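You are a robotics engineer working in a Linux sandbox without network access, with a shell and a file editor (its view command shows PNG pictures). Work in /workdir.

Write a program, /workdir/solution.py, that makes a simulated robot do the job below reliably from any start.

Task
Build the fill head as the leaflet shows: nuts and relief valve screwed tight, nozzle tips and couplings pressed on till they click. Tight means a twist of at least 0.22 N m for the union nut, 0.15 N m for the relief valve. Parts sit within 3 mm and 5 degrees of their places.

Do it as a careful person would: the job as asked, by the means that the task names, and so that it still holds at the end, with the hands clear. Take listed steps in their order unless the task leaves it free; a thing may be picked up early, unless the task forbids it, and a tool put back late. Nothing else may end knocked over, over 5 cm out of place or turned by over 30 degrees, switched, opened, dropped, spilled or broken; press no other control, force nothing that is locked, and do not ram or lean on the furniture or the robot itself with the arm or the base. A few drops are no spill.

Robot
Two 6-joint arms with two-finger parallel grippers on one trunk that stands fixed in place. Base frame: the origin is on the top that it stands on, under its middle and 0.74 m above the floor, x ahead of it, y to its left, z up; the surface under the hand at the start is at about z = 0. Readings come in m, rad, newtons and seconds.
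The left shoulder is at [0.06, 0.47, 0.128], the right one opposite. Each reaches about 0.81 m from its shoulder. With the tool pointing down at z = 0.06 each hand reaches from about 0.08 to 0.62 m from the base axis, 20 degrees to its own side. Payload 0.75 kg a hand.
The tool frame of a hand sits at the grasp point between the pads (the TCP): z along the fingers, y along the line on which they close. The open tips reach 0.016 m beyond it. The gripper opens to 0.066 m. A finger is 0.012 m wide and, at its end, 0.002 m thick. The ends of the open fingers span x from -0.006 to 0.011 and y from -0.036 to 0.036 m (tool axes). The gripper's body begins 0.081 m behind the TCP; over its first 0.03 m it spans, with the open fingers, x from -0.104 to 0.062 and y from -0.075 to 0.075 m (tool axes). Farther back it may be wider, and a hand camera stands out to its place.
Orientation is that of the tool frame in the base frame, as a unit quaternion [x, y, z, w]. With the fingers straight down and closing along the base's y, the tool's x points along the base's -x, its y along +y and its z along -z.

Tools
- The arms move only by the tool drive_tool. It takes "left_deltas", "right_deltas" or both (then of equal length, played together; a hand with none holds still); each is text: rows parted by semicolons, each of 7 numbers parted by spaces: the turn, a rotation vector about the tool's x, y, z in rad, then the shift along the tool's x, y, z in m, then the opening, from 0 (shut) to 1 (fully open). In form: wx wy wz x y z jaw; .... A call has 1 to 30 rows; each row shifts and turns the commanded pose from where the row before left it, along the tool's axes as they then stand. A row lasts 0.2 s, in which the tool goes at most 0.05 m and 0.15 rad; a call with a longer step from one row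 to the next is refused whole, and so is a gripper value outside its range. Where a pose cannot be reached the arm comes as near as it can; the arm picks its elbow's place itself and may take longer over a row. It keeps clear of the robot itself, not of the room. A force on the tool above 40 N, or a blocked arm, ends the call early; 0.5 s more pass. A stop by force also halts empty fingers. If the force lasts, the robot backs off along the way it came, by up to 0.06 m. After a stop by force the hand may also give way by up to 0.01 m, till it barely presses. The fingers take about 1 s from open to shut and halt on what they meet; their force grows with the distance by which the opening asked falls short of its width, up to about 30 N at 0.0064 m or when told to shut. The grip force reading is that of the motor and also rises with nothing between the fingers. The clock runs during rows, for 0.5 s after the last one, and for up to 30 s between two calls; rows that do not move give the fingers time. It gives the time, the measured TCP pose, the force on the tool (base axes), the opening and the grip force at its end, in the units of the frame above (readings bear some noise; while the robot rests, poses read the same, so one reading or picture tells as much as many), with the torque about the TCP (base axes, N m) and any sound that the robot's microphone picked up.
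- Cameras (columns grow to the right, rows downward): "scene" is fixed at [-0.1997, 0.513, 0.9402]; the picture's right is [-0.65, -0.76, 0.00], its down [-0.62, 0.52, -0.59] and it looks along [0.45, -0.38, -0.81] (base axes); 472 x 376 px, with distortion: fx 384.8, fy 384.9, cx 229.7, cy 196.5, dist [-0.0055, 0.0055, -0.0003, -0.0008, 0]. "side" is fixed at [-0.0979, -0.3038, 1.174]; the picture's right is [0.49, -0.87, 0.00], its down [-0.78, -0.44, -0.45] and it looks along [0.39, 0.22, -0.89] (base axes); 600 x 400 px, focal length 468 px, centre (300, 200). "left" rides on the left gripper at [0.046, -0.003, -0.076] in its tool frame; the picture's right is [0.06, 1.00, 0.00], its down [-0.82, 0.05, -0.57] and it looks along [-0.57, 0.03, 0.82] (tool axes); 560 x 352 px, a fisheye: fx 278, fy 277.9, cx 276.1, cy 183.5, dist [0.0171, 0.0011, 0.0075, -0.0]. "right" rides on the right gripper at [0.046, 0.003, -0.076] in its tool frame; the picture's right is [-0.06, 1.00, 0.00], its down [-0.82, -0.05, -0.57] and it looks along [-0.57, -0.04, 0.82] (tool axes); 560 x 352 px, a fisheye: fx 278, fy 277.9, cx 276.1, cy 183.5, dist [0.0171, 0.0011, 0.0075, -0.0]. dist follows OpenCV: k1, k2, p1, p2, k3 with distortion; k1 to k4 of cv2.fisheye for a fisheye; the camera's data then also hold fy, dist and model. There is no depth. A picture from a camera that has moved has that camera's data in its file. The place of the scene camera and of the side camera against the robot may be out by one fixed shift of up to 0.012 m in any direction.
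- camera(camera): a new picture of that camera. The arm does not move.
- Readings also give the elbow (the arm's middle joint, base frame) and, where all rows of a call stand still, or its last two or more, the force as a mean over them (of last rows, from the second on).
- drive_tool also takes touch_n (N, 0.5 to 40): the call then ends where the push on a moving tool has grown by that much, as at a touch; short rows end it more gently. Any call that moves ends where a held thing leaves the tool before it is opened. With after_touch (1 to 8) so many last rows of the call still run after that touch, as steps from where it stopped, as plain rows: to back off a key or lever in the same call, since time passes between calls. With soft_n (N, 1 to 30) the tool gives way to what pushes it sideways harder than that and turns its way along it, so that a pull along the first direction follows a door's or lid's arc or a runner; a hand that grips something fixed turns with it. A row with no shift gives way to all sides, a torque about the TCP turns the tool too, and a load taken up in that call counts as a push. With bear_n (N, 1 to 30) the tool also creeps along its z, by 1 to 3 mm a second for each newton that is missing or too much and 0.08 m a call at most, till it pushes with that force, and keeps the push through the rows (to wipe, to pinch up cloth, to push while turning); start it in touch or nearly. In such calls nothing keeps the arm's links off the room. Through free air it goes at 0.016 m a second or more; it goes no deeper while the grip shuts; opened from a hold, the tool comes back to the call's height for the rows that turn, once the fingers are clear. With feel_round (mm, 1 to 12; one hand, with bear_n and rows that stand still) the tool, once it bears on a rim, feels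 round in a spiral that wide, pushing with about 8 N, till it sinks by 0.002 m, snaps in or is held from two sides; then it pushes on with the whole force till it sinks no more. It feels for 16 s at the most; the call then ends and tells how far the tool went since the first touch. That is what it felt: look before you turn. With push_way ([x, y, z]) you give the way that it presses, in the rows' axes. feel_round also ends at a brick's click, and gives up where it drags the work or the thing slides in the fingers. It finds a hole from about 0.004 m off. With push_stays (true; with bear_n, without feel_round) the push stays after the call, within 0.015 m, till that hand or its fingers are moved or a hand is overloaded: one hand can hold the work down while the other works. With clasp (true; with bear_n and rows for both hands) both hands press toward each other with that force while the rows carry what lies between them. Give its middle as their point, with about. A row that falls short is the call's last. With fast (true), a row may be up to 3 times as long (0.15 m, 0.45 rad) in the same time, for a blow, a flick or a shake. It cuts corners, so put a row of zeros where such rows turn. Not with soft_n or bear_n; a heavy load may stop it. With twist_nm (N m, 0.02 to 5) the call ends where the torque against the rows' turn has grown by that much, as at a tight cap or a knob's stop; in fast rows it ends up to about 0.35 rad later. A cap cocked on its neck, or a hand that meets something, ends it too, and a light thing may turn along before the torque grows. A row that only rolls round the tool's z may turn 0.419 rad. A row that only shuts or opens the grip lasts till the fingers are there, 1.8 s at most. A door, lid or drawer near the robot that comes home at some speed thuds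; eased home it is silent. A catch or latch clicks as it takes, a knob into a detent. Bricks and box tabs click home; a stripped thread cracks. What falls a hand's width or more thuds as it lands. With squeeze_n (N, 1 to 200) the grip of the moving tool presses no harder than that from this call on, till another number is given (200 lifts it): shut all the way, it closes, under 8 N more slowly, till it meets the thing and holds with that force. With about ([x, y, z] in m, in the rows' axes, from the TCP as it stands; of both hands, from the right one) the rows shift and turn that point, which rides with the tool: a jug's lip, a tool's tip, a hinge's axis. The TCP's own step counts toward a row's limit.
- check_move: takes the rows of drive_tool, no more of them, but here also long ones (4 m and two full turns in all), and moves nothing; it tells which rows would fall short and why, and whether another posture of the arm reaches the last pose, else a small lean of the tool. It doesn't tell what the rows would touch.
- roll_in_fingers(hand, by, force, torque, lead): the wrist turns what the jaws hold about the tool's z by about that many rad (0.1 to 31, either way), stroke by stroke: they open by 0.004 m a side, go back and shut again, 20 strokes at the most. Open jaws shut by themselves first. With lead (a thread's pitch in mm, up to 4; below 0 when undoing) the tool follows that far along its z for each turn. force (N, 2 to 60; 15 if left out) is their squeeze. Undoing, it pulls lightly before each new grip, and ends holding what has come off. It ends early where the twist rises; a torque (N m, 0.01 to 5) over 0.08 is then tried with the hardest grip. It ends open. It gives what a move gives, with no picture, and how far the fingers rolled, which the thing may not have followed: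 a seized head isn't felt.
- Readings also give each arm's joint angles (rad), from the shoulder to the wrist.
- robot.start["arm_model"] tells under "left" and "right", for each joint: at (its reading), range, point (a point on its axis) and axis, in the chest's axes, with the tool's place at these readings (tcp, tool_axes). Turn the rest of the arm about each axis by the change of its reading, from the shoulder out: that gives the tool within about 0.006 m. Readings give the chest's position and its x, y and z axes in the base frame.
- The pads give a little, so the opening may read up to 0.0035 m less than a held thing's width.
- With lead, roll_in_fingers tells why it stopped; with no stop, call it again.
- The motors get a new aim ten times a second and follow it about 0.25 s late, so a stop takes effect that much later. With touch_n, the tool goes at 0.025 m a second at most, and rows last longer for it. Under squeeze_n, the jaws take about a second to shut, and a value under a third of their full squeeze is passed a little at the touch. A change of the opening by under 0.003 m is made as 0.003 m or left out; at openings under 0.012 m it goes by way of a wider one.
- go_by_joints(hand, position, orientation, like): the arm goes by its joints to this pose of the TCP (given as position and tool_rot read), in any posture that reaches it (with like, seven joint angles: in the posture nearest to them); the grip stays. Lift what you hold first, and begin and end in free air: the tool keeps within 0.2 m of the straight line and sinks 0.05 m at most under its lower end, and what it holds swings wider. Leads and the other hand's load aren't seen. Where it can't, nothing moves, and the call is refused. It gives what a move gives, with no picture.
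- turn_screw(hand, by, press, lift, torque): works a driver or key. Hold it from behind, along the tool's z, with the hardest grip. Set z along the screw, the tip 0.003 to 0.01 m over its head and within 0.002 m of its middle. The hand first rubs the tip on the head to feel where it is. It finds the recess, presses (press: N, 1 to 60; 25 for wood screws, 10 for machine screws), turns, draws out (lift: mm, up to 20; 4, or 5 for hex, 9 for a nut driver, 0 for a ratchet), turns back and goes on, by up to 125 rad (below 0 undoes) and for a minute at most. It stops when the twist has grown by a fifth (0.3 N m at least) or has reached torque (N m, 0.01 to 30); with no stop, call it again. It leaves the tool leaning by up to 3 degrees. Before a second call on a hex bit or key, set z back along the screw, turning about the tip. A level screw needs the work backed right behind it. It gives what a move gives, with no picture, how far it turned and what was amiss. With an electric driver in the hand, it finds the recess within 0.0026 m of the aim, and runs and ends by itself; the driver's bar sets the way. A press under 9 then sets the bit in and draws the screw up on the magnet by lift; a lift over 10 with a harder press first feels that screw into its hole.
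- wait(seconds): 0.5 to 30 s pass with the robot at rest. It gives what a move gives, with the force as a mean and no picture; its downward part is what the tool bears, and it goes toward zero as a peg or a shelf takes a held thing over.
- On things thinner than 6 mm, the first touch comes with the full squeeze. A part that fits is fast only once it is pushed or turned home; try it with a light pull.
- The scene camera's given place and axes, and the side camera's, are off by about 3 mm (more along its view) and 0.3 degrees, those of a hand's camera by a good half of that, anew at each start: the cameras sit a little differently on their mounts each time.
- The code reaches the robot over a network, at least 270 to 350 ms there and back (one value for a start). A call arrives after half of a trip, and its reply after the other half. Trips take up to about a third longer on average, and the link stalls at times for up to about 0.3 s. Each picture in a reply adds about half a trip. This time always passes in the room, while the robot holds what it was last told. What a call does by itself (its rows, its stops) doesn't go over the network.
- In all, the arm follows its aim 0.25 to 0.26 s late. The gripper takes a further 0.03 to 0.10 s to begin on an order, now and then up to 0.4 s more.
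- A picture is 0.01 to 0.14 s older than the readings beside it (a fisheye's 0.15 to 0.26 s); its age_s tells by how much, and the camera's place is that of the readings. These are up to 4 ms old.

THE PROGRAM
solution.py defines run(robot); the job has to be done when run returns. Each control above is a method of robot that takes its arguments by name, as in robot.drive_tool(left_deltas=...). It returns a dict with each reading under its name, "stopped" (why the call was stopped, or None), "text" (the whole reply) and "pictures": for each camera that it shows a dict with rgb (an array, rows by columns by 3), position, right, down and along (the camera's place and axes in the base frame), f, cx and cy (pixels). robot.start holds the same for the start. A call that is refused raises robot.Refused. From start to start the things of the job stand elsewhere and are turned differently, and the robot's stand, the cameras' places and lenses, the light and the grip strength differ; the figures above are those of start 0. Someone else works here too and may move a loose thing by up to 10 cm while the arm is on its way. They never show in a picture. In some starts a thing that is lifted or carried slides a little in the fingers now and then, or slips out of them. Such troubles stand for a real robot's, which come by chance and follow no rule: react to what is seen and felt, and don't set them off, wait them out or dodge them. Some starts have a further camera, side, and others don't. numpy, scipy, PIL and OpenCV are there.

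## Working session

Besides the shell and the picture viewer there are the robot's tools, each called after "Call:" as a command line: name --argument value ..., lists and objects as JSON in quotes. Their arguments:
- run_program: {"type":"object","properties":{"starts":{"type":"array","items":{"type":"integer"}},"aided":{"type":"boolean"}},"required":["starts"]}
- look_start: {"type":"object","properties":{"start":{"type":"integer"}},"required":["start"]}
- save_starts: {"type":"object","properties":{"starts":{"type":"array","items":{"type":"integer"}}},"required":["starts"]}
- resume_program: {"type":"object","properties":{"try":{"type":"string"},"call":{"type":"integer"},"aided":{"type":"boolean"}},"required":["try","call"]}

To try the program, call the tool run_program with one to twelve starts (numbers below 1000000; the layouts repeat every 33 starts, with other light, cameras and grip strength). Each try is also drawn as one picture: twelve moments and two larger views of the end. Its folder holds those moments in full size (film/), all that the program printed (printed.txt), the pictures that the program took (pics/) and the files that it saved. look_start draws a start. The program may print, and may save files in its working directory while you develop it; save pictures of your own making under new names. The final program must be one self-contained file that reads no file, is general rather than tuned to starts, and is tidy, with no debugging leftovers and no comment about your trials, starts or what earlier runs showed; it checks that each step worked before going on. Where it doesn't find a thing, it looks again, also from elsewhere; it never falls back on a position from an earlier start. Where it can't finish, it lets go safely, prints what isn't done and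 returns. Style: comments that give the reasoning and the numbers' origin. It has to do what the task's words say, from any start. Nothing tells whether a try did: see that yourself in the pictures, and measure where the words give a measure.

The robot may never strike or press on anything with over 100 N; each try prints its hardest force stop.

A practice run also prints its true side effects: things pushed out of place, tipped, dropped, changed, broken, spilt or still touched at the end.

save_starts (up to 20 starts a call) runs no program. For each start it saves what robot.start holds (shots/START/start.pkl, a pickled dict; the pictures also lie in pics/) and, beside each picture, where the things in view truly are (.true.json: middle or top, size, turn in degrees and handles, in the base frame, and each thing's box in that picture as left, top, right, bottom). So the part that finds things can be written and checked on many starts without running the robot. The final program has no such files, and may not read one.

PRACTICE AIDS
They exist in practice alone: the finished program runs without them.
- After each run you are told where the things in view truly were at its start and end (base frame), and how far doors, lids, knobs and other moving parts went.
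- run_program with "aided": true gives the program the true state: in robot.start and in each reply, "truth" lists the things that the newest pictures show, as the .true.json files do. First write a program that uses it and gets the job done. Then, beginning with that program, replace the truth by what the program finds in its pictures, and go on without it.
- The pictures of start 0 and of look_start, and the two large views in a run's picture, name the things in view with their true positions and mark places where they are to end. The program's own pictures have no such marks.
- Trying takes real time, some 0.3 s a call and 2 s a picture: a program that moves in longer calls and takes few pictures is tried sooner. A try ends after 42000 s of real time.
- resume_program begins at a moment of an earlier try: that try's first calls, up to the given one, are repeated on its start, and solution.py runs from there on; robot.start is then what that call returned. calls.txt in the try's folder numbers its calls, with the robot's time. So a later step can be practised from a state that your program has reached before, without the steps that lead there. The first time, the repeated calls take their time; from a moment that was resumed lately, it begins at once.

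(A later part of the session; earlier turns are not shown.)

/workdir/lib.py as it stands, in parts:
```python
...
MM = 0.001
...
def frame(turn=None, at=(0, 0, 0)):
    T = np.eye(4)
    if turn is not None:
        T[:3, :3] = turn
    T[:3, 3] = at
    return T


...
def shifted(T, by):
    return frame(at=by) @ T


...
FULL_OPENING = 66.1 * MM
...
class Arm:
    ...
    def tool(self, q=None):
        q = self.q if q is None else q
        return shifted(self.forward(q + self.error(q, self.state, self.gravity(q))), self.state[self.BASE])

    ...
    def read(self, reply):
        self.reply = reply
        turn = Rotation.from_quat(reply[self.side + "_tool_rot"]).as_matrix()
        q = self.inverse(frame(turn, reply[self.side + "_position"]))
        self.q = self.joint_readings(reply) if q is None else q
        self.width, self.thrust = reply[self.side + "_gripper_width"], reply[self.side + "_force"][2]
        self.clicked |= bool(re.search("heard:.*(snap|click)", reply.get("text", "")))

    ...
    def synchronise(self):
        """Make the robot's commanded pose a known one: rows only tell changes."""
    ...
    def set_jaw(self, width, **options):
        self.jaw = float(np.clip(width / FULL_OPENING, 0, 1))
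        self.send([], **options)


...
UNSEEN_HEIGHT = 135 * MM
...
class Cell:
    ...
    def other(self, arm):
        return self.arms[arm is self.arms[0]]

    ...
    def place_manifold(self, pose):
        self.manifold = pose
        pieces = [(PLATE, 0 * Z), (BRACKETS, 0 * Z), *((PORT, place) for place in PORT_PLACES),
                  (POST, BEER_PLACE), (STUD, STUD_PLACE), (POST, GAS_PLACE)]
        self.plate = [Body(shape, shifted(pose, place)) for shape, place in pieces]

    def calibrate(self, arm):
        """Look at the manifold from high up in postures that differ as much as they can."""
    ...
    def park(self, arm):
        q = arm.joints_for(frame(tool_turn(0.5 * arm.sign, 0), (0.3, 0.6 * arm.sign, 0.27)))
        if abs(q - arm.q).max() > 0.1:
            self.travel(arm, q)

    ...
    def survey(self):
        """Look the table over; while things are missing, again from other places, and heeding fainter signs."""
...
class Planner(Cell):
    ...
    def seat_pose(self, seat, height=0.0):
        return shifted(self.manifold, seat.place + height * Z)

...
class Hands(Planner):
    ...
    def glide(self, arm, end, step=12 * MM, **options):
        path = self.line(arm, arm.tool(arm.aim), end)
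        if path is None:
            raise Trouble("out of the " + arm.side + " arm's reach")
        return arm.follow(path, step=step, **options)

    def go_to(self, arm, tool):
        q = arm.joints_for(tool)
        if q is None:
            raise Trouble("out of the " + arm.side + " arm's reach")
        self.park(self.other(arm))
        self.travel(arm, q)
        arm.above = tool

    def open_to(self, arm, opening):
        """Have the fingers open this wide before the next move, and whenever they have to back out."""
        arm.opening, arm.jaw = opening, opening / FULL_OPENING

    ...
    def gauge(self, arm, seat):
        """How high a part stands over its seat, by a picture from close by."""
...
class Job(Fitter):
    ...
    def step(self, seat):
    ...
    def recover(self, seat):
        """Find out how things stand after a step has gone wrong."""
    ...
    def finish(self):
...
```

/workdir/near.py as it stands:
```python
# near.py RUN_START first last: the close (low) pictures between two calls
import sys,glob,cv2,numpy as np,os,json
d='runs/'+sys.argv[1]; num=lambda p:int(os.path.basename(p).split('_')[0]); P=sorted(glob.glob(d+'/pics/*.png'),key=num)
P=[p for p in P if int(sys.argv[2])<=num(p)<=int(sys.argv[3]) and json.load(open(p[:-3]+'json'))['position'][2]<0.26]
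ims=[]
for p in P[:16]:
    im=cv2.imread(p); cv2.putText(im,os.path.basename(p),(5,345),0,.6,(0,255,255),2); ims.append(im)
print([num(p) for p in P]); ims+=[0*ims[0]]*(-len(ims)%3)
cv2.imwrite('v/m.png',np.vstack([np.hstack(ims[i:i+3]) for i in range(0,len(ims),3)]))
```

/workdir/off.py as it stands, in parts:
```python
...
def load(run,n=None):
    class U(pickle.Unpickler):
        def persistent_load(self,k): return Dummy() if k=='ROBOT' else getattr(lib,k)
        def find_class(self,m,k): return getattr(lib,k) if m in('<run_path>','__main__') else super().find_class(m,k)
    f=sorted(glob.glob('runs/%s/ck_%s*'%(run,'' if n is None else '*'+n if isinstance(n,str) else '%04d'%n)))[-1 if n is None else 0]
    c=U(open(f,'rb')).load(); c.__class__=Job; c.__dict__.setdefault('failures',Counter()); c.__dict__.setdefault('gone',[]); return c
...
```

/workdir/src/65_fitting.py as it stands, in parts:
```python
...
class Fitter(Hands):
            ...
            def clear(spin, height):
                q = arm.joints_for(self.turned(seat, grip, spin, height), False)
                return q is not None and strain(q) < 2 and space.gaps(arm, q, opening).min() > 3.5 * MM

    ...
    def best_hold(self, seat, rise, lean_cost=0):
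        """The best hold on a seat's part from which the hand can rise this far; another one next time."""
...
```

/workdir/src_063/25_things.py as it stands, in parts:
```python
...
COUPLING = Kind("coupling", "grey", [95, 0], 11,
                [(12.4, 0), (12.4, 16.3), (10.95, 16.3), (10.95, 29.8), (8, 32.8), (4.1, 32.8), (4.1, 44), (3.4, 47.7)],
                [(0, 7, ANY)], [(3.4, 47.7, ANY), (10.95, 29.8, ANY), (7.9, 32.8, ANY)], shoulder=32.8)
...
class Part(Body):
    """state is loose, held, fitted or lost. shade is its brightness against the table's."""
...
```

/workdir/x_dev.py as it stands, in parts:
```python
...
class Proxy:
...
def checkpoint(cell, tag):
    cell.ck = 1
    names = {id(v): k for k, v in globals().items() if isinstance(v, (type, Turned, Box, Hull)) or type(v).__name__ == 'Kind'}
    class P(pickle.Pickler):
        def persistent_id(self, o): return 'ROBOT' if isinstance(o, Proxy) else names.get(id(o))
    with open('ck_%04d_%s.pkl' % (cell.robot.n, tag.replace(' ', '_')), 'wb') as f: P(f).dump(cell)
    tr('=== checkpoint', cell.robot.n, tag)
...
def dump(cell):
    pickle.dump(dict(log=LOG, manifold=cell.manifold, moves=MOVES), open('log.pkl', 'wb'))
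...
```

```bash
cd /workdir && cat src/60_hands.py src/58_ways.py
```

```text
# --------------------------------------------------------------------------
# Taking parts up and setting them down.
# --------------------------------------------------------------------------

FULL_SQUEEZE = 200
# A free hand stays up to 5 mm above its aim. Aimed this far below, it bears with about 12 N.
BEARING = 7.5 * MM


class Hands(Planner):
    def line(self, arm, start, end):
        """The joints along a straight move of the tool; None if some of it is out of reach."""
        move = to_twist(invert(start) @ end)
        count = 1 + int(norm(move[3:]) / (20 * MM) + norm(move[:3]) / 0.2)
        path = [arm.joints_for(start @ from_twist(move * (k + 1) / count)) for k in range(count)]
        return None if any(q is None for q in path) else path

    def glide(self, arm, end, step=12 * MM, **options):
        path = self.line(arm, arm.tool(arm.aim), end)
        if path is None:
            raise Trouble("out of the " + arm.side + " arm's reach")
        return arm.follow(path, step=step, **options)

    def go_to(self, arm, tool):
        q = arm.joints_for(tool)
        if q is None:
            raise Trouble("out of the " + arm.side + " arm's reach")
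        self.park(self.other(arm))
        self.travel(arm, q)
        arm.above = tool

    def open_to(self, arm, opening):
        """Have the fingers open this wide before the next move, and whenever they have to back out."""
        arm.opening, arm.jaw = opening, opening / FULL_OPENING

    def back_out(self, arm):
        """Go straight up to the height from which the hand came down."""
        if not arm.held and arm.width < arm.opening - 2 * MM:
            arm.set_jaw(arm.opening)
        if arm.above is not None:
            above, arm.above, tool = arm.above, None, arm.tool()
            straight = shifted(tool, max(above[2, 3] - tool[2, 3], 0) * Z)
            self.glide(arm, straight if self.line(arm, tool, straight) else above)

    def sight_held(self, arm, view, doubt=0.1):
        """Fit the held part in the picture: firm in the pads, sunk in them by its weight, or swung round.

        doubt is 1 for a new grip. A small part's distance and lean show only weakly, so a slip
        is believed only if it explains clearly more of the picture.
        """
        kind, carry = arm.held.shape, carry_over(invert(arm.grip) @ frame(at=PAD))
        fingers = [Body(hull, frame()) for hull in hand_hulls(round(arm.width / MM) + 2)[:2]]
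        edges = unhidden(lambda eye: kind.edges(eye, kind is TUBE), arm.grip, fingers, 0.3 * MM)
        # Behind a tube's flange, a port's bright rim would be taken for it.
        mask = view.without(view.lit, view.cover([body.skin() for body in self.plate if body.shape is PORT and kind is TUBE]))
        play = spread(0.012, 0.02, 0.012, 1.2 * MM, 0.4 * MM, 1.2 * MM)
        down = np.r_[0, 0, 0, arm.tool()[2, :3] * [8 * MM, 0, 8 * MM]]
        spreads = doubt ** 2 * play, play / 4 + np.outer(down, down), spread(0.01, 0.15, 0.01, 4 * MM, 0.3 * MM, 4 * MM)
        firm, sunk, swung = (Fit(view, invert(view.mount) @ arm.grip, carry @ each @ carry.T, edges, mask) for each in spreads)
        slid = swung if swung.quality > sunk.quality + 0.05 else sunk
        if slid.quality > firm.quality + 0.15 and slid.share > 0.4:
            arm.grip = view.mount @ slid.pose
        elif doubt == 1 and firm.share > 0.5:
            arm.grip = view.mount @ firm.pose

    def take(self, part, hold, rise):
        arm, kind, expected = hold.arm, part.shape, part.pose
        self.open_to(arm, hold.opening)
        self.go_to(arm, shifted(hold.tool, rise * Z))
        self.sight_loose(arm, part, 2.5 * MM)
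        # The hand follows the part's shift and, if it lies on its side, its turn.
        waists = [apply(pose, kind.waist * Z) for pose in (expected, part.pose)]
        turn = (heading(part.pose[:3, 2]) - heading(expected[:3, 2])) * (abs(expected[2, 2]) < 0.9)
        tool = frame(rot_z(turn), waists[1]) @ frame(at=-waists[0]) @ hold.tool
        # Fingertips that bear on the table would jam as they shut: they stay over it, and ease off if they touch.
        tool = shifted(tool, max(1.5 * MM - apply(tool, finger_corners(0, 1))[:, 2].min(), 0) * Z)
        self.glide(arm, shifted(tool, 4 * MM * Z))
        arm.home_in(shifted(tool, 4 * MM * Z), within=0.8 * MM)
        free = min(arm.thrust, 6)
        self.glide(arm, tool, free=False)
        if arm.thrust > free + 10:
            tool = shifted(tool, -arm.miss(tool)[2] * Z)
            self.glide(arm, tool, free=False)
        arm.set_jaw(0, squeeze_n=FULL_SQUEEZE)
        # The pads give by up to 3.5 mm. A part that is pinched askew may swing round to any width.
        if not (3 * MM if hold.style.share else hold.width - 4.5 * MM) < arm.width < hold.width + 1.5 * MM:
            part.state = "lost"
            raise Trouble("the fingers didn't close on the " + kind.name)
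        arm.held, arm.style, part.state = part, hold.style, "held"
        arm.grip = invert(arm.tool()) @ tool @ hold.grip
        arm.grip[1, 3] = hold.grip[1, 3]
        self.glide(arm, shifted(tool, rise * Z))
        self.sight_held(arm, arm.look(), 1)

    def over(self, hold, height):
        """The tool's pose that has the held part at this height over where the hold was to put it."""
        grip = hold.arm.grip
        swing = Rotation.align_vectors([grip[:3, 2]], [hold.grip[:3, 2]])[0].as_matrix()
        return shifted(hold.tool @ hold.grip, height * Z) @ invert(frame(swing @ hold.grip[:3, :3], grip[:3, 3]))

    def height(self, hold, q=None):
        """How far the held part's foot is over where the hold was to put it."""
        return (hold.arm.tool(q) @ hold.arm.grip - hold.tool @ hold.grip)[2, 3]

    def hover(self, hold, height, aside=0):
        """Bring the held part's foot right over its place, by the manifold in the hand's pictures."""
        arm = hold.arm
        self.glide(arm, shifted(self.over(hold, height), aside))
        for _ in range(3):
            self.sight_held(arm, self.sight_manifold(arm))
            tool = shifted(self.over(hold, height), aside)
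            miss = norm(arm.miss(tool, arm.grip[:3, 3])[:2])
            arm.home_in(tool, arm.grip[:3, 3])
            if miss < 1.5 * MM:
                break

    def sink(self, hold, height, aside=0):
        """Go down step by step, till the part's foot is at this height or bears on something."""
        arm, top, free = hold.arm, self.height(hold), max(hold.arm.thrust, 3)
        while (now := self.height(hold)) > height + 1 * MM:
            # Rims come near the start and the end of the way; between them it is quicker.
            stride = np.clip(min(top - now - 20 * MM, now - height - 20 * MM), 0, 25 * MM)
            aim = max(now - BEARING - stride, height - 0.5 * BEARING)
            if not self.glide(arm, shifted(self.over(hold, aim), aside), step=7 * MM, free=False):
                break
            # Pushed hard against a rim, a part would creep on by sliding between the pads.
            if now - self.height(hold) < (2.5 if arm.thrust > free + 11 else 0.7) * MM:
                break

    def gauge(self, arm, seat):
        """How high a part stands over its seat, by a picture from close by."""
        part, view = seat.part, self.sight_manifold(arm)
        pose = self.seat_pose(seat, self.seat_height(seat))
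        near = [b for b in self.bodies([part, *self.plate]) if b.distance(part.middle()[None])[0] < 0.12]
        fit = Fit(view, invert(view.pose) @ pose, spread(0.02, 0.02, 0.01, 0.7 * MM, 0.7 * MM, 3 * MM),
                  unhidden(part.shape.edges, pose, near))
        # A tube that topples between the fingers stays on the same line in the picture, so more of it has to fit.
        if fit.share < (0.57 if seat.kind is TUBE else 0.4):
            raise Trouble("the " + seat.name + " isn't seen on its seat")
        part.pose = view.pose @ fit.pose
        return self.seat_height(seat)

    def seat_height(self, seat):
        return (seat.part.pose - self.seat_pose(seat))[2, 3]

    def let_go(self, hold, state):
        arm, part = hold.arm, hold.arm.held
        part.pose, part.state, arm.held = arm.tool() @ arm.grip, state, None
        arm.opening = hold.opening
        arm.set_jaw(hold.opening)
        return part

    def lay_down(self, hold, station):
        arm = hold.arm
        self.go_to(arm, self.over(hold, station.rise))
        self.sight_held(arm, self.sight_manifold(arm))
        self.glide(arm, self.over(hold, 4 * MM))
        self.sink(hold, -1 * MM)
        part = self.let_go(hold, "loose")
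        self.back_out(arm)
        part.pose = station.pose
        self.sight_loose(arm, part, 4 * MM)

    def insert(self, hold, station):
        """Bring the held part down on its seat, as far as it goes without force."""
        arm, seat = hold.arm, station.seat
        floor = (self.seat_pose(seat) - station.pose)[2, 3]
        self.go_to(arm, self.over(hold, station.rise))
        seat.brought = arm.held
        # The chamfers catch a part from about 1.7 mm off; failing that, places round about are tried.
        for attempt, radius in enumerate([0] * 2 + [1.3 * MM] * 3 + [2.4 * MM] * 5):
            aside = rot_z(attempt * 2.4) @ X * radius
            self.hover(hold, floor + seat.entry + 5 * MM, aside)
            self.sink(hold, max(floor + seat.rest, 0), aside)
            # It is on if it has come down nearer to where it rests than to where it enters.
            if self.height(hold) < floor + seat.rest + np.clip((seat.entry - seat.rest) / 2, 3 * MM, 5 * MM):
                return
            # Bearing on the rim may have shifted it in the fingers.
            self.glide(arm, self.over(hold, floor + seat.entry + 5 * MM))
            self.sight_held(arm, arm.look(), 1)
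        raise Trouble("the " + seat.name + " doesn't go on")

    def put_down(self, hold, station):
        """Leave the held part at a stop."""
        if not station.seat:
            return self.lay_down(hold, station)
        self.insert(hold, station)
        self.let_go(hold, "loose").pose = station.pose
        self.back_out(hold.arm)
class Planner(Cell):
    RISE = 40 * MM      # over a loose part: the fingers then clear its neighbours, and it fills the picture

    def __init__(self, robot):
        super().__init__(robot)
        # How often a grip (kind, arm, style) has come to nothing, which adds to its cost, or setting a part down.
        self.failures = Counter()

    def seat_pose(self, seat, height=0.0):
        return shifted(self.manifold, seat.place + height * Z)

    def bare_spots(self, part):
        """Places on the table with room for a part and the fingers, spread out, the most useful first."""
        grid = np.array(list(product(np.arange(0.1, 0.5, 0.02), np.arange(-0.5, 0.5, 0.02), [10 * MM])))
        room = np.min([body.distance(grid) for body in self.bodies([part])], 0) - part.shape.length / 2
        free = (room > 25 * MM) & (np.min([norm(grid - arm.shoulder) for arm in self.arms], 0) > 0.27)
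        grid, room = grid[free], room[free]
        # Both arms reach best in the middle, in front of the manifold.
        worth = np.minimum(room, 60 * MM) * 4 - norm(grid - 0.18 * X)
        spots = []
        for spot in grid[np.argsort(-worth)]:
            if all(norm(spot - other) > 0.05 + 0.12 * abs(spot[1]) for other in spots):
                spots.append(spot)
        return spots

    def stops(self, part, space, rests, seat=None):
        """Stations at which a part may wait: a tube in a free port, anything on the table."""
        kind = part.shape
        for other in self.seats if kind is TUBE else ():
            inside = self.seat_pose(other, 30 * MM)[None, :3, 3]
            taken = any(each.distance(inside)[0] < 0 for each in self.parts if each.state != "held")
            if other.kind is TUBE and other is not seat and not taken:
                yield self.seat_station(other, space)
        for spot, rest in product(self.bare_spots(part), rests):
            for yaw in np.arange(12) * 5 * np.pi / 6 if rest else [0]:
                yield Station(self, space, kind, kind.resting(rest, yaw, spot), self.RISE)

    def seat_station(self, seat, space, rise=None):
        height = 0 if seat.pressed else seat.rest
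        return Station(self, space, seat.kind, self.seat_pose(seat, height), rise or seat.entry - height + 15 * MM, seat)

    def way(self, part, seat):
        space = Space(self.bodies([part]))
        start = Station(self, space, part.shape, part.pose, self.RISE)
        return plan_way(start, self.seat_station(seat, space), self.stops(part, space, part.shape.rests[:2], seat))

    def to_come(self, kind):
        """What is yet to be fitted before the last part of this kind is needed."""
        last = max(k for k, seat in enumerate(self.seats) if seat.kind is kind)
        return [Body(seat.kind, self.seat_pose(seat)) for seat in self.seats[:last] if not seat.part]

    def cornered(self, part):
        """Whether a part lies so near the manifold that the fill head, as it grows, will cut it off."""
        coming = self.to_come(part.shape)
        if all(body.distance(part.middle()[None])[0] > 0.15 for body in coming):
            return False
        later = Station(self, Space(self.bodies(self.loose()) + coming), part.shape, part.pose, self.RISE)
        return not any(later.gap(hold) > 2 * LEAST_GAP for how in product(self.arms, STYLES) if (hold := later.hold(*how)))

    def removal(self, part, crowded):
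        """A leg that brings a part into the open, away from a crowded place; None if there is none."""
        kind, bodies = part.shape, self.bodies([part])
        start = Station(self, Space(bodies), kind, part.pose, self.RISE)
        # What stands on its head is laid on its side; no hand can turn it further in one go.
        stops = self.stops(part, Space(bodies + self.to_come(kind)), [np.pi / 2] if part.pose[2, 2] < -0.9 else kind.rests[:2])
        legs = (start.link(stop, STYLES + PINCHES) for stop in stops if not stop.seat and norm(stop.pose[:3, 3] - crowded) > 0.1)
        return min(islice(filter(None, legs), 4), key=lambda leg: leg.cost, default=None)

    def next_leg(self, seat):
        """The part to take up next for this seat, and where to bring it."""
        for part in self.loose():
            if part.shape is not seat.kind and self.cornered(part) and (leg := self.removal(part, part.middle())):
                return part, leg
        for part in self.candidates(seat):
            if way := self.way(part, seat):
                return part, way[0]
        # With no way for it, a part, or else one of its neighbours, is first brought into the open.
        for blocked in (part.middle() for part in self.candidates(seat)):
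            for part in sorted(self.loose(), key=lambda part: norm(part.middle() - blocked)):
                if norm(part.middle() - blocked) < 0.1 and (leg := self.removal(part, blocked)):
                    return part, leg
        # What was taken for such a part may be something else, so all of them are sought afresh.
        for part in self.loose():
            part.state = "lost" if part.shape is seat.kind else part.state
        raise Trouble("there is no " + seat.kind.name + " that a hand can bring")

    def loose(self):
        return [part for part in self.parts if part.state == "loose"]

    def candidates(self, seat):
        """The loose parts that may go on a seat: one that is perched on it, upright ones, then the nearest."""
        parts = [part for part in self.loose() if part.shape is seat.kind]
        if seat.kind is COUPLING:
            # The grey one goes on first, and is told by being at least 1.7 times as bright as the black one.
            parts.sort(key=lambda part: -part.shade)
            told = len(parts) < 2 or parts[0].shade > 1.3 * parts[1].shade
            return parts[:1] if told and COUPLING not in self.missing() else []
        away = {part: norm((part.middle() - self.seat_pose(seat)[:3, 3])[:2]) for part in parts}
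        return sorted(parts, key=lambda part: (away[part] > 20 * MM, part.pose[2, 2] < 0.99, away[part]))
```

```bash
cd /workdir; ls runs/063_start95/pics | grep png | awk -F_ '$1>1430 && $1<1560' | tr '\n' ' '; python near.py 063_start95 1480 1560 2>/dev/null
```

```text
1434_left.png 1437_left.png 1439_left.png 1455_left.png 1457_left.png 1464_right.png 1469_right.png 1472_right.png 1477_right.png 1480_right.png 1485_right.png 1487_right.png 1492_right.png 1494_right.png 1500_right.png 1503_right.png 1507_right.png 1509_right.png 1516_right.png 1518_right.png 1536_right.png 1540_right.png 1542_right.png 1546_left.png 1549_left.png 1551_left.png 1553_left.png 1555_left.png 1557_left.png 1559_left.png [1480, 1485, 1487, 1492, 1494, 1500, 1503, 1507, 1509, 1516, 1518, 1536, 1540, 1542]
```

```bash
cd /workdir && awk '{print $4}' runs/063_start95/calls.txt | sort | uniq -c; head -12 runs/063_start95/calls.txt; grep -n "check_move" -n src/40_arm.py; ls runs/063_start95/pics | grep png | head -12 | tr '\n' ' '
```

```text
    921 camera
    202 check_move
   1795 drive_tool
      2 go_by_joints
1 0.9 s go_by_joints
2 1.9 s go_by_joints
3 5.7 s drive_tool
4 7.4 s drive_tool
5 7.7 s camera
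6 11.2 s drive_tool
7 11.6 s camera
8 17.0 s drive_tool
9 17.3 s camera
10 22.6 s drive_tool
11 22.9 s camera
12 25.1 s drive_tool
13:# The robot keeps a hand well away from its arm's base. Probed with check_move, that is as if each of these
103:        return "robot's body" not in self.robot.check_move(**self.rows(steps(poses)))["text"]
000_left.png 000_right.png 000_scene.png 000_side.png 006_left.png 009_left.png 012_left.png 015_left.png 017_left.png 020_left.png 022_left.png 027_right.png 
```

View /workdir/v/m.png

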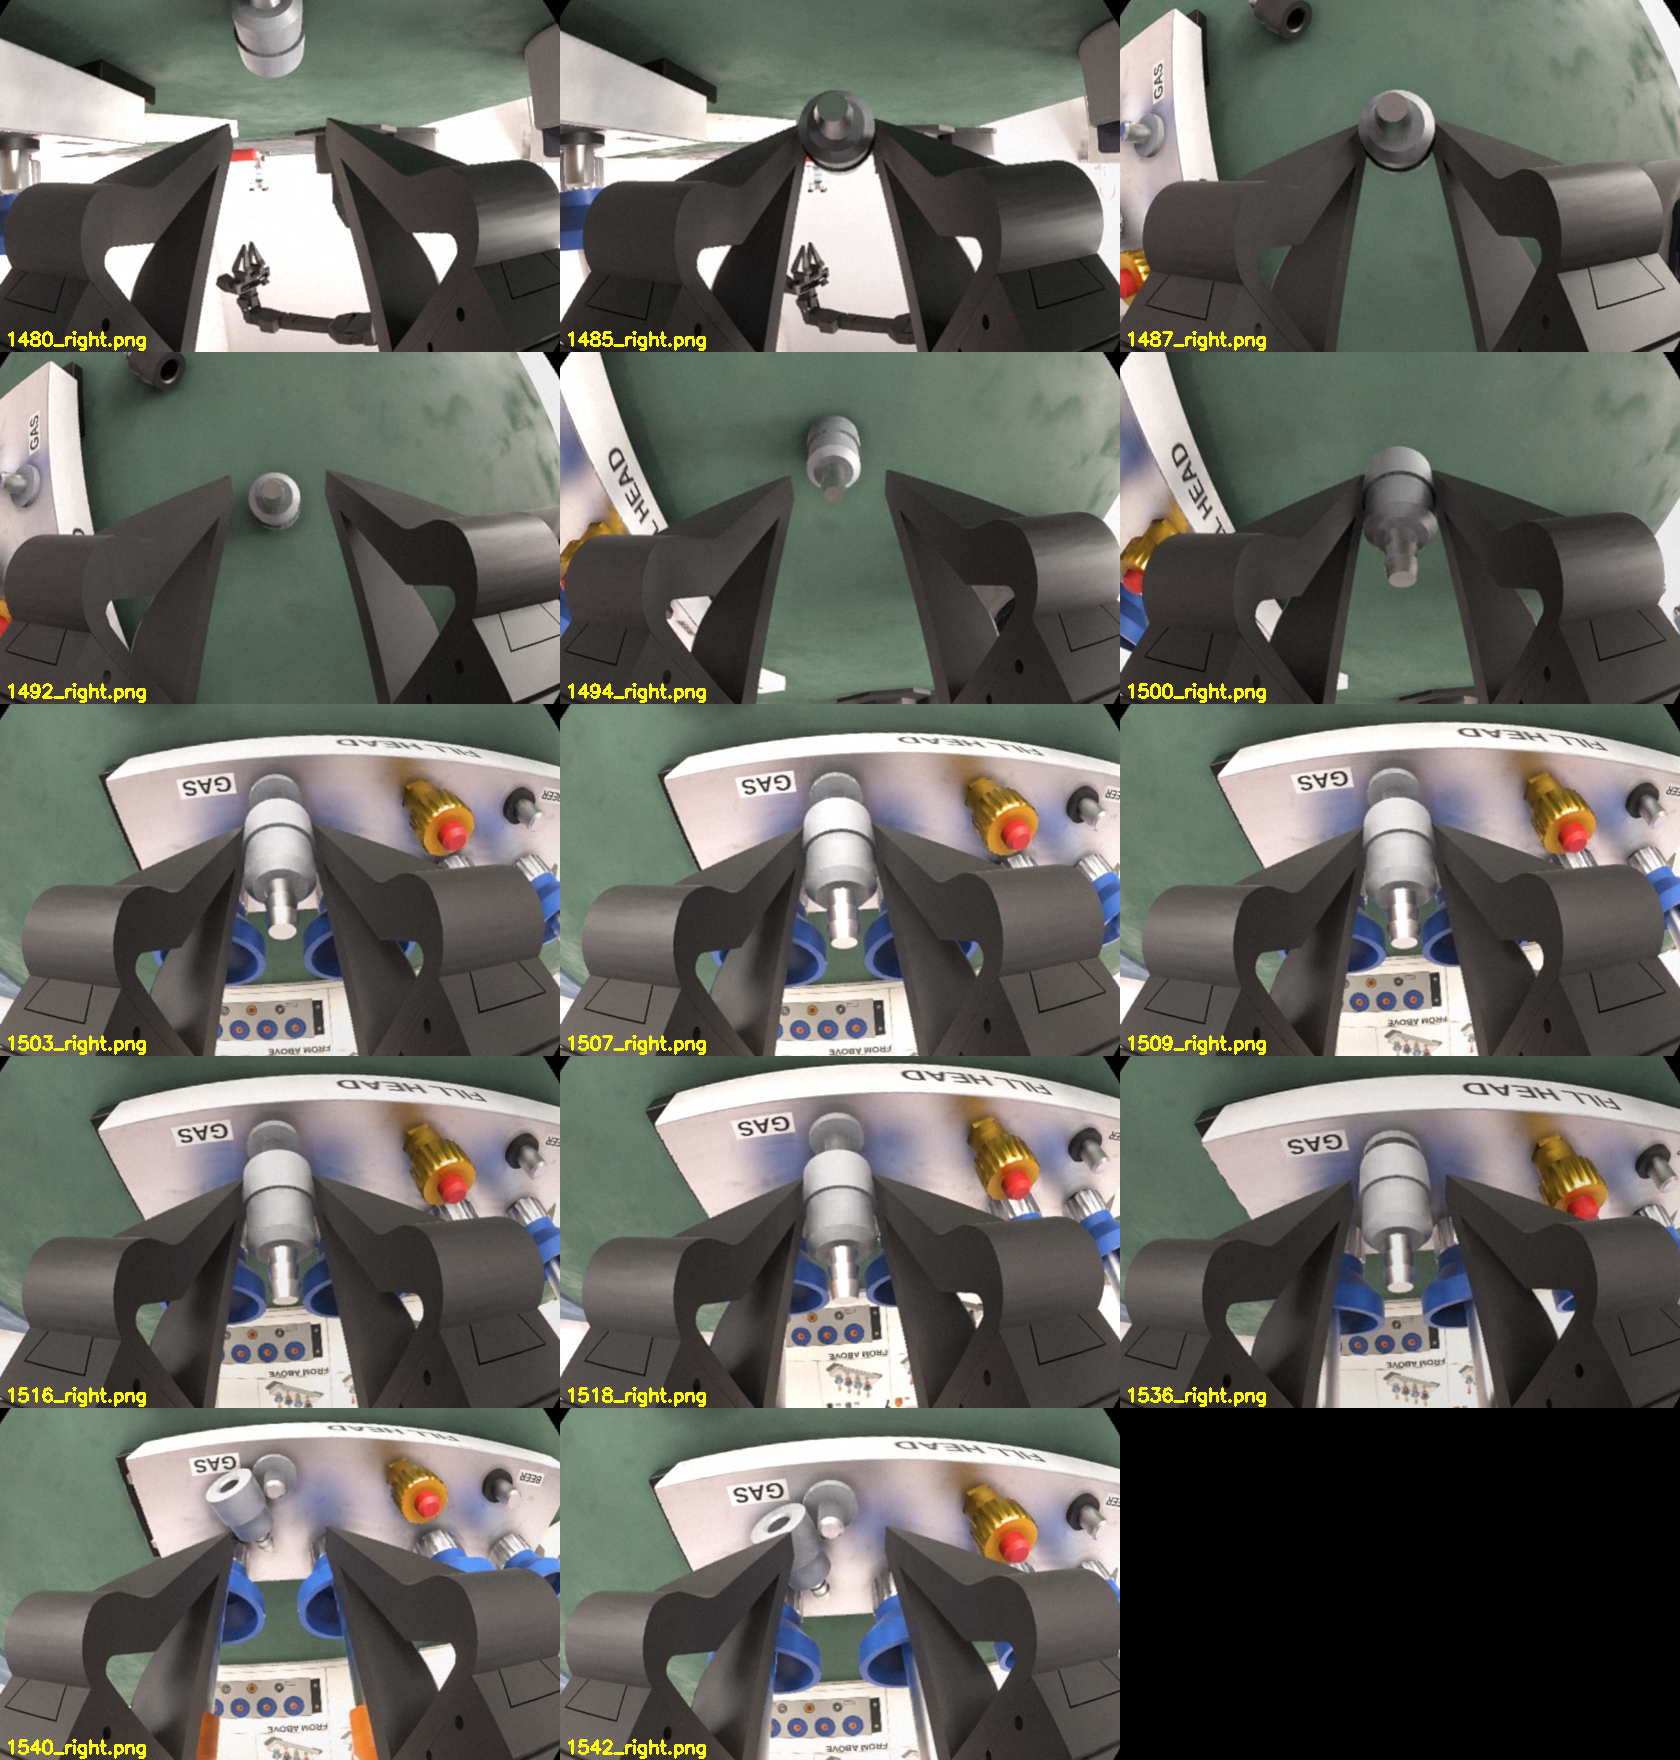

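```bash
cd /workdir && sed -n 1,306p src/40_arm.py
```

```text
# --------------------------------------------------------------------------
# The arms. Joints: waist, shoulder, elbow, forearm roll, wrist pitch, tool roll.
# --------------------------------------------------------------------------

# Link lengths from robot.start["arm_model"].
UPPER_ARM, FOREARM, HAND = np.array([0.05955, 0, 0.3]), 0.3, 0.1997
# Inside the joints' ranges, and away from the stretched elbow and the straight wrist.
LOWEST = np.array([-2.95, -1.65, 0.37, -2.85, 0.25, -2.9])
HIGHEST = np.array([2.95, 1.21, 3.0, 2.85, 2.17, 2.9])
# N m / rad, from the readings of force against the joints' deflections.
STIFFNESS = np.array([43, 265, 227, 10.4, 37, 10.4])
POINTING_DOWN = np.diag([-1.0, 1, -1])
# The robot keeps a hand well away from its arm's base. Probed with check_move, that is as if each of these
# points of the tool (x, y, z, distance) had to keep its distance from the base's middle, give or take 20 mm.
BERTHS = np.array([(0, 33, -86, 167), (0, -33, -86, 167), (0, 36, -17, 138), (0, -36, -17, 138), (-105, 0, -143, 139)]) * MM
BERTH_DOUBT = 20 * MM


class Trouble(Exception):
    """A step has not worked out; the text says how."""


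def tool_turn(azimuth, tilt):
    """Fingers down, then raised by tilt towards the azimuth; the fisheye is then underneath."""
    return rot_z(azimuth) @ rot_y(-tilt) @ POINTING_DOWN


class Arm:
    """One arm: where its tool truly is, and how to get it to a pose in spite of friction.

    The readings differ from the truth by degrees. A Kalman filter, fed by pictures of the
    manifold, learns the reasons: joint offsets, sag under gravity, play in the forearm, the
    base's place and the camera's mount. A last part holds only near the latest picture.
    """

    OFFSETS, SAG, PLAY, BASE, MOUNT, LOCAL = (slice(0, 6), slice(6, 10), 10, slice(11, 14),
                                              slice(14, 20), slice(20, 26))
    LOCAL_SPREAD = spread(1e-3, 1.5e-3, 2e-3, 5e-3, 4e-3, 3e-3)

    def __init__(self, robot, side):
        self.robot, self.side = robot, side
        self.sign = 1 if side == "left" else -1
        self.shoulder = np.add(robot.start["arm_model"][side]["point"][1], robot.start["chest position"])
        self.clicked = False
        self.read(robot.start)
        self.given_mount = invert(self.forward(self.q)) @ picture_pose(robot.start["pictures"][side])
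        self.state = np.zeros(26)
        self.covariance = spread(0.02, 0.02, 0.025, 0.05, 0.05, 0.05, 1.5e-3, 3e-3, 0.01, 0.01, 0.01,
                                 0.008, 0.008, 0.005, *[0.003] * 3, *[0.002] * 3, *[0] * 6)
        self.covariance[self.LOCAL, self.LOCAL] = self.LOCAL_SPREAD
        self.last_look = self.q
        self.command, self.aim, self.direction = self.q, self.q, np.zeros(6)
        self.jaw = self.jaw_sent = 1.0
        self.held = self.grip = self.style = self.table_tint = None
        # The pose from which the hand last went down to its work, and its opening there.
        self.above, self.opening = None, FULL_OPENING

    # ---- kinematics

    def links(self, q):
        """The frames of upper arm, forearm, forearm's end and tool."""
        upper = frame(rot_z(q[0]) @ rot_y(q[1]), self.shoulder)
        fore = upper @ frame(rot_y(q[2]), UPPER_ARM)
        wrist = fore @ frame(rot_z(q[3]), FOREARM * Z)
        pitch = rot_y(q[4])
        return upper, fore, wrist, wrist @ frame(pitch @ rot_z(q[5]), HAND * pitch[:, 2])

    def forward(self, q):
        return self.links(q)[3]

    def inverse(self, T):
        """The joints for a pose, with the wrist pitched down; None if it is out of reach."""
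        wrist = T[:3, 3] - HAND * T[:3, 2] - self.shoulder
        upper, slant = norm(UPPER_ARM), np.arctan2(UPPER_ARM[0], UPPER_ARM[2])
        cosine = (wrist @ wrist - upper ** 2 - FOREARM ** 2) / (2 * upper * FOREARM)
        if abs(cosine) > 1:
            return None
        bend, waist = np.arccos(cosine), heading(wrist)
        lean = np.arctan2(norm(wrist[:2]), wrist[2]) - np.arctan2(FOREARM * np.sin(bend), upper + FOREARM * cosine)
        M = (rot_z(waist) @ rot_y(lean + bend)).T @ T[:3, :3]
        return np.array([waist, lean - slant, bend + slant, np.arctan2(M[1, 2], M[0, 2]),
                         np.arccos(np.clip(M[2, 2], -1, 1)), np.arctan2(M[2, 1], -M[2, 0])])

    def gravity(self, q):
        """The torque of the arm's own weight on each joint; the masses (kg) are estimates."""
        upper, fore, wrist, tool = self.links(q)
        hand = 0.8 * (apply(tool, [-0.01, 0, -0.1]) - wrist[:3, 3])
        from_elbow = hand + 0.8 * FOREARM * fore[:3, 2] + 0.73 * 0.187 * fore[:3, 2]
        from_shoulder = from_elbow + upper[:3, :3] @ (1.53 * UPPER_ARM + 0.79 * 0.207 * Z)
        moments = np.array([from_shoulder, from_elbow, hand, hand])
        axes = np.array([upper[:3, 1], upper[:3, 1], fore[:3, 2], wrist[:3, 1]])
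        return np.r_[0, 9.81 * (moments[:, 0] * axes[:, 1] - moments[:, 1] * axes[:, 0]), 0]

    def berth(self, q):
        """About how much nearer to its base the robot would let the hand come."""
        return (norm(apply(self.forward(q), BERTHS[:, :3]) - [*self.shoulder[:2], 0.03]) - BERTHS[:, 3]).min()

    def allows(self, path):
        """Whether the robot would let the hand go along this path, and 4 mm nearer to the base too."""
        inward = unit((self.shoulder - self.forward(path[-1])[:3, 3]) * [1, 1, 0]) * 4 * MM
        poses = [self.forward(q) for q in np.linspace(self.command, raised(self, path[0], 0.12, 0), 9)]
        poses += [shifted(self.forward(q + self.lag(q, np.zeros(6))), inward) for q in path]
        return "robot's body" not in self.robot.check_move(**self.rows(steps(poses)))["text"]

    # ---- the true pose

    def nearness(self, q):
        return np.exp(-norm(q - self.last_look) / 0.8)

    def error(self, q, state, torque):
        """True joints minus read ones."""
        error = state[self.OFFSETS] + state[self.LOCAL] * self.nearness(q) + np.r_[0, state[self.SAG], 0] * torque
        error[3] += state[self.PLAY] * np.tanh(torque[3] / 0.05)
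        return error

    def tool(self, q=None):
        q = self.q if q is None else q
        return shifted(self.forward(q + self.error(q, self.state, self.gravity(q))), self.state[self.BASE])

    def mount(self):
        return self.given_mount @ from_twist(self.state[self.MOUNT])

    def joints_for(self, T, exact=True):
        """The readings at which the tool truly has this pose; None outside the safe ranges.

        Plans are made without exact, and keep some of the range for later corrections.
        """
        true = self.inverse(shifted(T, -self.state[self.BASE]))
        if true is None:
            return None
        q = true - self.state[self.OFFSETS]
        for _ in range(2 if exact else 0):
            q = true - self.error(q, self.state, self.gravity(q))
        return q if np.minimum(q - LOWEST, HIGHEST - q).min() > (0 if exact else 0.05) else None

    def look(self):
        """A new picture. The camera's pose comes from the joints: the one sent with it is 1 to 2 mm out."""
        picture = self.robot.camera(camera=self.side)["pictures"][self.side]
        kept = self.nearness(self.q)
        self.state[self.LOCAL] *= kept
        self.covariance[self.LOCAL] *= kept
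        self.covariance[:, self.LOCAL] *= kept
        self.covariance[self.LOCAL, self.LOCAL] += (1 - 0.95 * kept ** 2) * self.LOCAL_SPREAD
        self.last_look = self.q
        return View(picture, self.tool() @ self.mount(), self.mount(), self.width, self.table_tint)

    def sensitivity(self, model):
        """How the state moves a model at this pose in the picture, as a twist in its axes."""
        torque = self.gravity(self.q)

        def camera(state):
            tool = shifted(self.forward(self.q + self.error(self.q, state, torque)), state[self.BASE])
            return tool @ self.given_mount @ from_twist(state[self.MOUNT])

        back = invert(model) @ camera(self.state)
        return np.array([to_twist(back @ invert(camera(self.state + 1e-5 * e)) @ model) / 1e-5
                         for e in np.eye(len(self.state))]).T

    def learn(self, sensitivity, fit):
        """Take in a fit whose guess and spread came from the state by this sensitivity."""
        change, self.covariance = fit.correct(self.covariance, sensitivity)
        self.state = self.state + change

    def learn_mount(self, view):
        """The open fingers show where the camera sits on the hand."""
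        sensitivity = np.zeros((6, len(self.state)))
        sensitivity[:, self.MOUNT] = -carry_over(view.mount)
        covariance = sensitivity @ self.covariance @ sensitivity.T + spread(*[1e-3] * 3, *[0.15 * MM] * 3)
        edges = finger_edges(self.width)
        fit = Fit(view, invert(view.mount), covariance, lambda eye: edges, view.lit)
        if fit.share < 0.7:
            return False
        self.learn(sensitivity, fit)
        view.mount, view.pose = self.mount(), self.tool() @ self.mount()
        return True

    # ---- moving

    def read(self, reply):
        self.reply = reply
        turn = Rotation.from_quat(reply[self.side + "_tool_rot"]).as_matrix()
        q = self.inverse(frame(turn, reply[self.side + "_position"]))
        self.q = self.joint_readings(reply) if q is None else q
        self.width, self.thrust = reply[self.side + "_gripper_width"], reply[self.side + "_force"][2]
        self.clicked |= bool(re.search("heard:.*(snap|click)", reply.get("text", "")))

    def joint_signs(self):
        """The left arm counts its waist and its two rolls the other way round."""
        return np.array([-self.sign, 1, 1, -self.sign, 1, -self.sign])

    def joint_readings(self, reply):
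        return np.delete(reply[self.side + "_joint angles"], 2) * self.joint_signs()

    def lag(self, q, direction):
        """Command minus reading for joints that arrive in this direction (from measured steps)."""
        torque = self.gravity(q)
        sag = np.array([0, 3, 7.5, 0, 1, 0]) + np.array([0, 2.8, 0, 8, 5, 0]) * torque
        friction = np.array([2.2, 9.5, 7.5, 2.5, 3.3, 2.8]) + np.array([0, 1.35, 0, 0, 0, 0]) * abs(torque)
        return (direction * friction - sag) * 1e-3

    def yielding(self, q, point):
        """How far (rad) each joint gives when this point of the tool pushes with one newton along x, y or z."""
        places = [apply(self.forward(q + 1e-5 * e), point) for e in np.eye(6)]
        return (places - apply(self.forward(q), point)) / 1e-5 / STIFFNESS[:, None]

    def synchronise(self):
        """Make the robot's commanded pose a known one: rows only tell changes."""
        command = self.q + self.lag(self.q, np.zeros(6))
        T = self.forward(command)
        self.read(self.robot.go_by_joints(
            hand=self.side, position=T[:3, 3].tolist(), orientation=Rotation.from_matrix(T[:3, :3]).as_quat().tolist(),
            like=np.insert(command * self.joint_signs(), 2, 0).tolist()))
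        self.command, self.aim, self.direction = command, self.q, np.zeros(6)

    def rows(self, twists):
        return {self.side + "_deltas": ";".join(" ".join(f"{v:.7f}" for v in (*twist, self.jaw)) for twist in twists)}

    def send(self, commands, step=45 * MM, pause=1, **options):
        """Drive the commanded joints through these values, a row going one step at the most."""
        poses, last = [self.forward(self.command)], self.command
        for command in commands:
            count = 1
            while True:
                part = [self.forward(last + (command - last) * (k + 1) / count) for k in range(count)]
                rows = np.array(steps(poses[-1:] + part))
                excess = max(norm(rows[:, :3]).max() / 0.14, norm(rows[:, 3:]).max() / step,
                             abs(command - last).max() / count / 0.2)
                if excess <= 1:
                    break
                count = max(count + 1, int(count * excess))
            poses, last = poses + part, command
        # A row that only changes the opening lasts till the fingers are there.
        rows = [np.zeros(6)] * int(self.jaw != self.jaw_sent) + steps(poses) + [np.zeros(6)] * pause
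        self.jaw_sent = self.jaw
        for first in range(0, len(rows), 30):
            self.read(self.robot.drive_tool(**self.rows(rows[first:first + 30]), **options))
            barred = "out of reach" in self.reply["text"]
            if barred or self.reply["stopped"]:
                # A stop puts the command where the tool is, but keeps most of what held the arm up.
                self.command = self.q + 0.75 * self.lag(self.q, np.zeros(6))
                self.aim, self.direction = self.q, np.zeros(6)
                self.check_load()
                if barred:
                    raise Trouble("the " + self.side + " arm would meet the robot's own body")
                return False
        self.command = last
        self.check_load()
        return True

    def check_load(self):
        if self.held and self.width < 3 * MM:
            part, self.held = self.held, None
            part.pose, part.state = self.tool() @ self.grip, "lost"
            raise Trouble("the " + part.shape.name + " has slipped out of the fingers")

    def follow(self, path, free=True, load=0, **options):
        """Bring the readings through these joint values; load is what the joints will give by.

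        False if the robot stopped the move.
        """
        commands, travel = [], np.ptp([self.aim, *path], axis=0)
        if travel.max() > 0.8:      # in a long move, joints that stand still creep to their command
            self.direction = self.direction * (travel > 0.01)
        for q in path:
            self.direction = np.where(abs(q - self.aim) > 1.2e-3, np.sign(q - self.aim), self.direction)
            self.aim = q
            commands.append(q + self.lag(q, self.direction) + load)
        if not self.send(commands, **options):
            return False
        if free:
            self.trim()
        return True

    def trim(self):
        """Book what a free move has left over as an error in the command, so the next makes up for it.

        The tool's place drifts slowly, so most of its error stays; its turn mostly scatters.
        """
        aimed, reached = self.forward(self.aim), self.forward(self.q)
        standing = self.inverse(frame(aimed[:3, :3], reached[:3, 3]))
        if standing is not None and norm(reached[:3, 3] - aimed[:3, 3]) < 16 * MM:
            self.command = self.command + 0.7 * (standing - self.aim) + 0.25 * (self.q - standing)

    def miss(self, T, point=(0, 0, 0)):
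        """How far a point that rides with the tool is from where this pose would have it."""
        return apply(T, point) - apply(self.tool(), point)

    def home_in(self, T, point=(0, 0, 0), within=0.5 * MM):
        """Come down to the pose again until a point of the tool is that near its place, seen from above.

        Every joint backs off and arrives the way it will go on, so that friction acts alike each time.
        Arrivals still scatter, so a little more is allowed with each try.
        """
        for allowed in within + 0.1 * MM * np.arange(9):
            q, above = self.joints_for(T), self.joints_for(shifted(T, 3 * MM * Z))
            if q is None or above is None or norm(self.miss(T, point) * [1, 1, 0.25]) < allowed:
                return
            onward = np.where(abs(q - above) > 0.4e-3, np.sign(q - above), np.where(self.direction < 0, -1, 1))
            back = q - onward * np.maximum(abs(q - above), [3e-3, 6e-3, 4e-3, 3e-3, 3e-3, 3e-3])
            self.follow([back, back, q])

    def set_jaw(self, width, **options):
        self.jaw = float(np.clip(width / FULL_OPENING, 0, 1))
        self.send([], **options)
```

```bash
cd /workdir && ls shots/95 && cat > x_e.py <<'EOF'
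def fresh(robot, start, at, done):
    proxy = Proxy(robot); now = robot.start
    proxy.start = pickle.load(open('/workdir/shots/%d/start.pkl' % start, 'rb'))
    job = Job(proxy)
    for arm in job.arms:
        arm.read(now); arm.jaw = arm.jaw_sent = min(arm.width / FULL_OPENING, 1)
    for arm in job.arms:
        arm.synchronise()
        T = arm.tool()
        if T[2, 3] < 0.22:
            job.glide(arm, shifted(T, (0.24 - T[2, 3]) * Z))
        arm.set_jaw(FULL_OPENING)
    job.place_manifold(frame(at=at))
    for arm in job.arms[::-1]:
        job.floor = 0.18
        job.park(job.other(arm)); job.calibrate(arm)
    for seat in job.seats[:done]:
        seat.part = Part(seat.kind, job.seat_pose(seat), 'fitted'); seat.done = True; job.parts.append(seat.part)
    job.floor = UNSEEN_HEIGHT
    return job
def run(robot):
    t = robot.start['t']
    job = fresh(robot, 95, (0.310, -0.080, 0), 17)
    try:
        seat = job.seats[17]
        if t < 2990:
            seat.part = seat.brought = Part(COUPLING, job.seat_pose(seat, seat.rest), 'fitted', 1.0); job.parts.append(seat.part)
            job.survey(); checkpoint(job, 'ready')
            rise = seat.entry + 15 * MM
            hold = job.best_hold(seat, rise); job.failures.clear()
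            job.open_to(hold.arm, hold.opening); job.go_to(hold.arm, shifted(hold.tool, rise * Z)); job.gauge(hold.arm, seat)
            for a in job.arms: a.clicked = False
        else:
            job.survey(); checkpoint(job, 'ready')
        job.ATTEMPTS = 4
        for seat in job.seats[17:]:
            for attempt in range(4):
                try:
                    if attempt: job.recover(seat)
                    job.step(seat); break
                except Trouble as e: print(seat.name, e)
            else: break
        job.finish()
    finally: dump(job)
EOF
./build.sh x_dev.py x_e.py && grep -n "class Part" -A22 src/25_things.py | head -60
```

```text
pics
start.pkl
218:class Part(Body):
219-    """state is loose, held, fitted or lost. shade is its brightness against the table's."""
220-
221-    def __init__(self, kind, pose, state="loose", shade=1.0):
222-        super().__init__(kind, pose)
223-        self.state, self.shade = state, shade
224-
225-    def middle(self):
226-        return apply(self.pose, self.shape.length / 2 * Z)
227-
228-    def edges(self, eye):
229-        return self.shape.edges(eye, abs(self.pose[2, 2]) < 0.8)
230-
231-    def doubt(self, shift):
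232-        """The spread of its pose. If it leans on something, its tilt and height are in doubt too."""
233-        lean = np.arccos(self.pose[2, 2].clip(-1, 1))
234-        propped = abs(np.r_[self.shape.rests, 0] - lean).min() > 0.05
235-        return resting_spread(self.pose, self.middle(), shift, 0.12, *[1.5 * MM, 0.05] * bool(propped))
236-
237-    def turned_over(self):
238-        return Part(self.shape, self.pose @ frame(rot_y(np.pi), self.shape.length * Z))
239-
240-
```

Call:
resume_program --try "063_start95" --call 1463

```text
start 95: the program crashed; ended at 3076 s after 42 calls; force stops 1, the hardest at 40 N; side effects: none; picture: runs/065_start95/film.png
truly, at the start (base frame, m): fill tube middle [0.282, 0.266, 0.066], turned -54.0 degrees; can bell middle [0.216, -0.367, 0.015], turned -123.0 degrees; fill tube middle [0.308, 0.23, 0.066], turned -54.0 degrees; can bell middle [0.434, -0.108, 0.015], turned 124.0 degrees; fill tube middle [0.335, 0.193, 0.066], turned -54.0 degrees; can bell middle [0.468, -0.259, 0.015], turned -143.0 degrees; fill tube middle [0.362, 0.157, 0.066], turned -54.0 degrees; can bell middle [0.235, -0.579, 0.015], turned 157.0 degrees; union nut middle [0.452, 0.186, 0.009], turned -33.0 degrees; nozzle tip middle [0.378, -0.339, 0.009], turned 0.0 degrees; union nut middle [0.394, 0.356, 0.009], turned 7.0 degrees; nozzle tip middle [0.239, -0.288, 0.009], turned -26.0 degrees; union nut middle [0.212, 0.06, 0.009], turned 141.0 degrees; nozzle tip middle [0.295, -0.381, 0.009], turned 67.0 degrees; union nut middle [0.188, 0.255, 0.009], turned -30.0 degrees; nozzle tip middle [0.497, -0.479, 0.009], turned -75.0 degrees
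truly, at the end (base frame, m): fill tube middle [0.332, 0.025, 0.102], turned -69.0 degrees; can bell middle [0.332, -0.045, 0.081], turned -91.0 degrees; fill tube middle [0.332, -0.045, 0.102], turned -159.0 degrees; can bell middle [0.332, -0.185, 0.081], turned 122.0 degrees; fill tube middle [0.332, -0.115, 0.102], turned 47.0 degrees; can bell middle [0.332, -0.116, 0.081], turned -128.0 degrees; fill tube middle [0.332, -0.185, 0.102], turned -86.0 degrees; can bell middle [0.332, 0.025, 0.081], turned -109.0 degrees; union nut middle [0.332, -0.115, 0.057], turned -170.0 degrees; nozzle tip middle [0.332, -0.045, 0.16], turned -126.0 degrees; union nut middle [0.332, 0.025, 0.057], turned 80.0 degrees; nozzle tip middle [0.332, -0.185, 0.16], turned 68.0 degrees; union nut middle [0.332, -0.185, 0.057], turned 116.0 degrees; nozzle tip middle [0.331, -0.115, 0.16], turned -22.0 degrees; union nut middle [0.332, -0.045, 0.057], turned -153.0 degrees; nozzle tip middle [0.332, 0.025, 0.16], turned 98.0 degrees
Traceback (most recent call last):
  File "solution.py", line 2530, in run
    job = fresh(robot, 95, (0.310, -0.080, 0), 17)
  File "solution.py", line 2523, in fresh
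    job.park(job.other(arm)); job.calibrate(arm)
                              ~~~~~~~~~~~~~^^^^^
  File "solution.py", line 1466, in calibrate
    raise Trouble("the " + arm.side + " hand's camera doesn't make out the manifold")
<run_path>.Trouble: the right hand's camera doesn't make out the manifold
```

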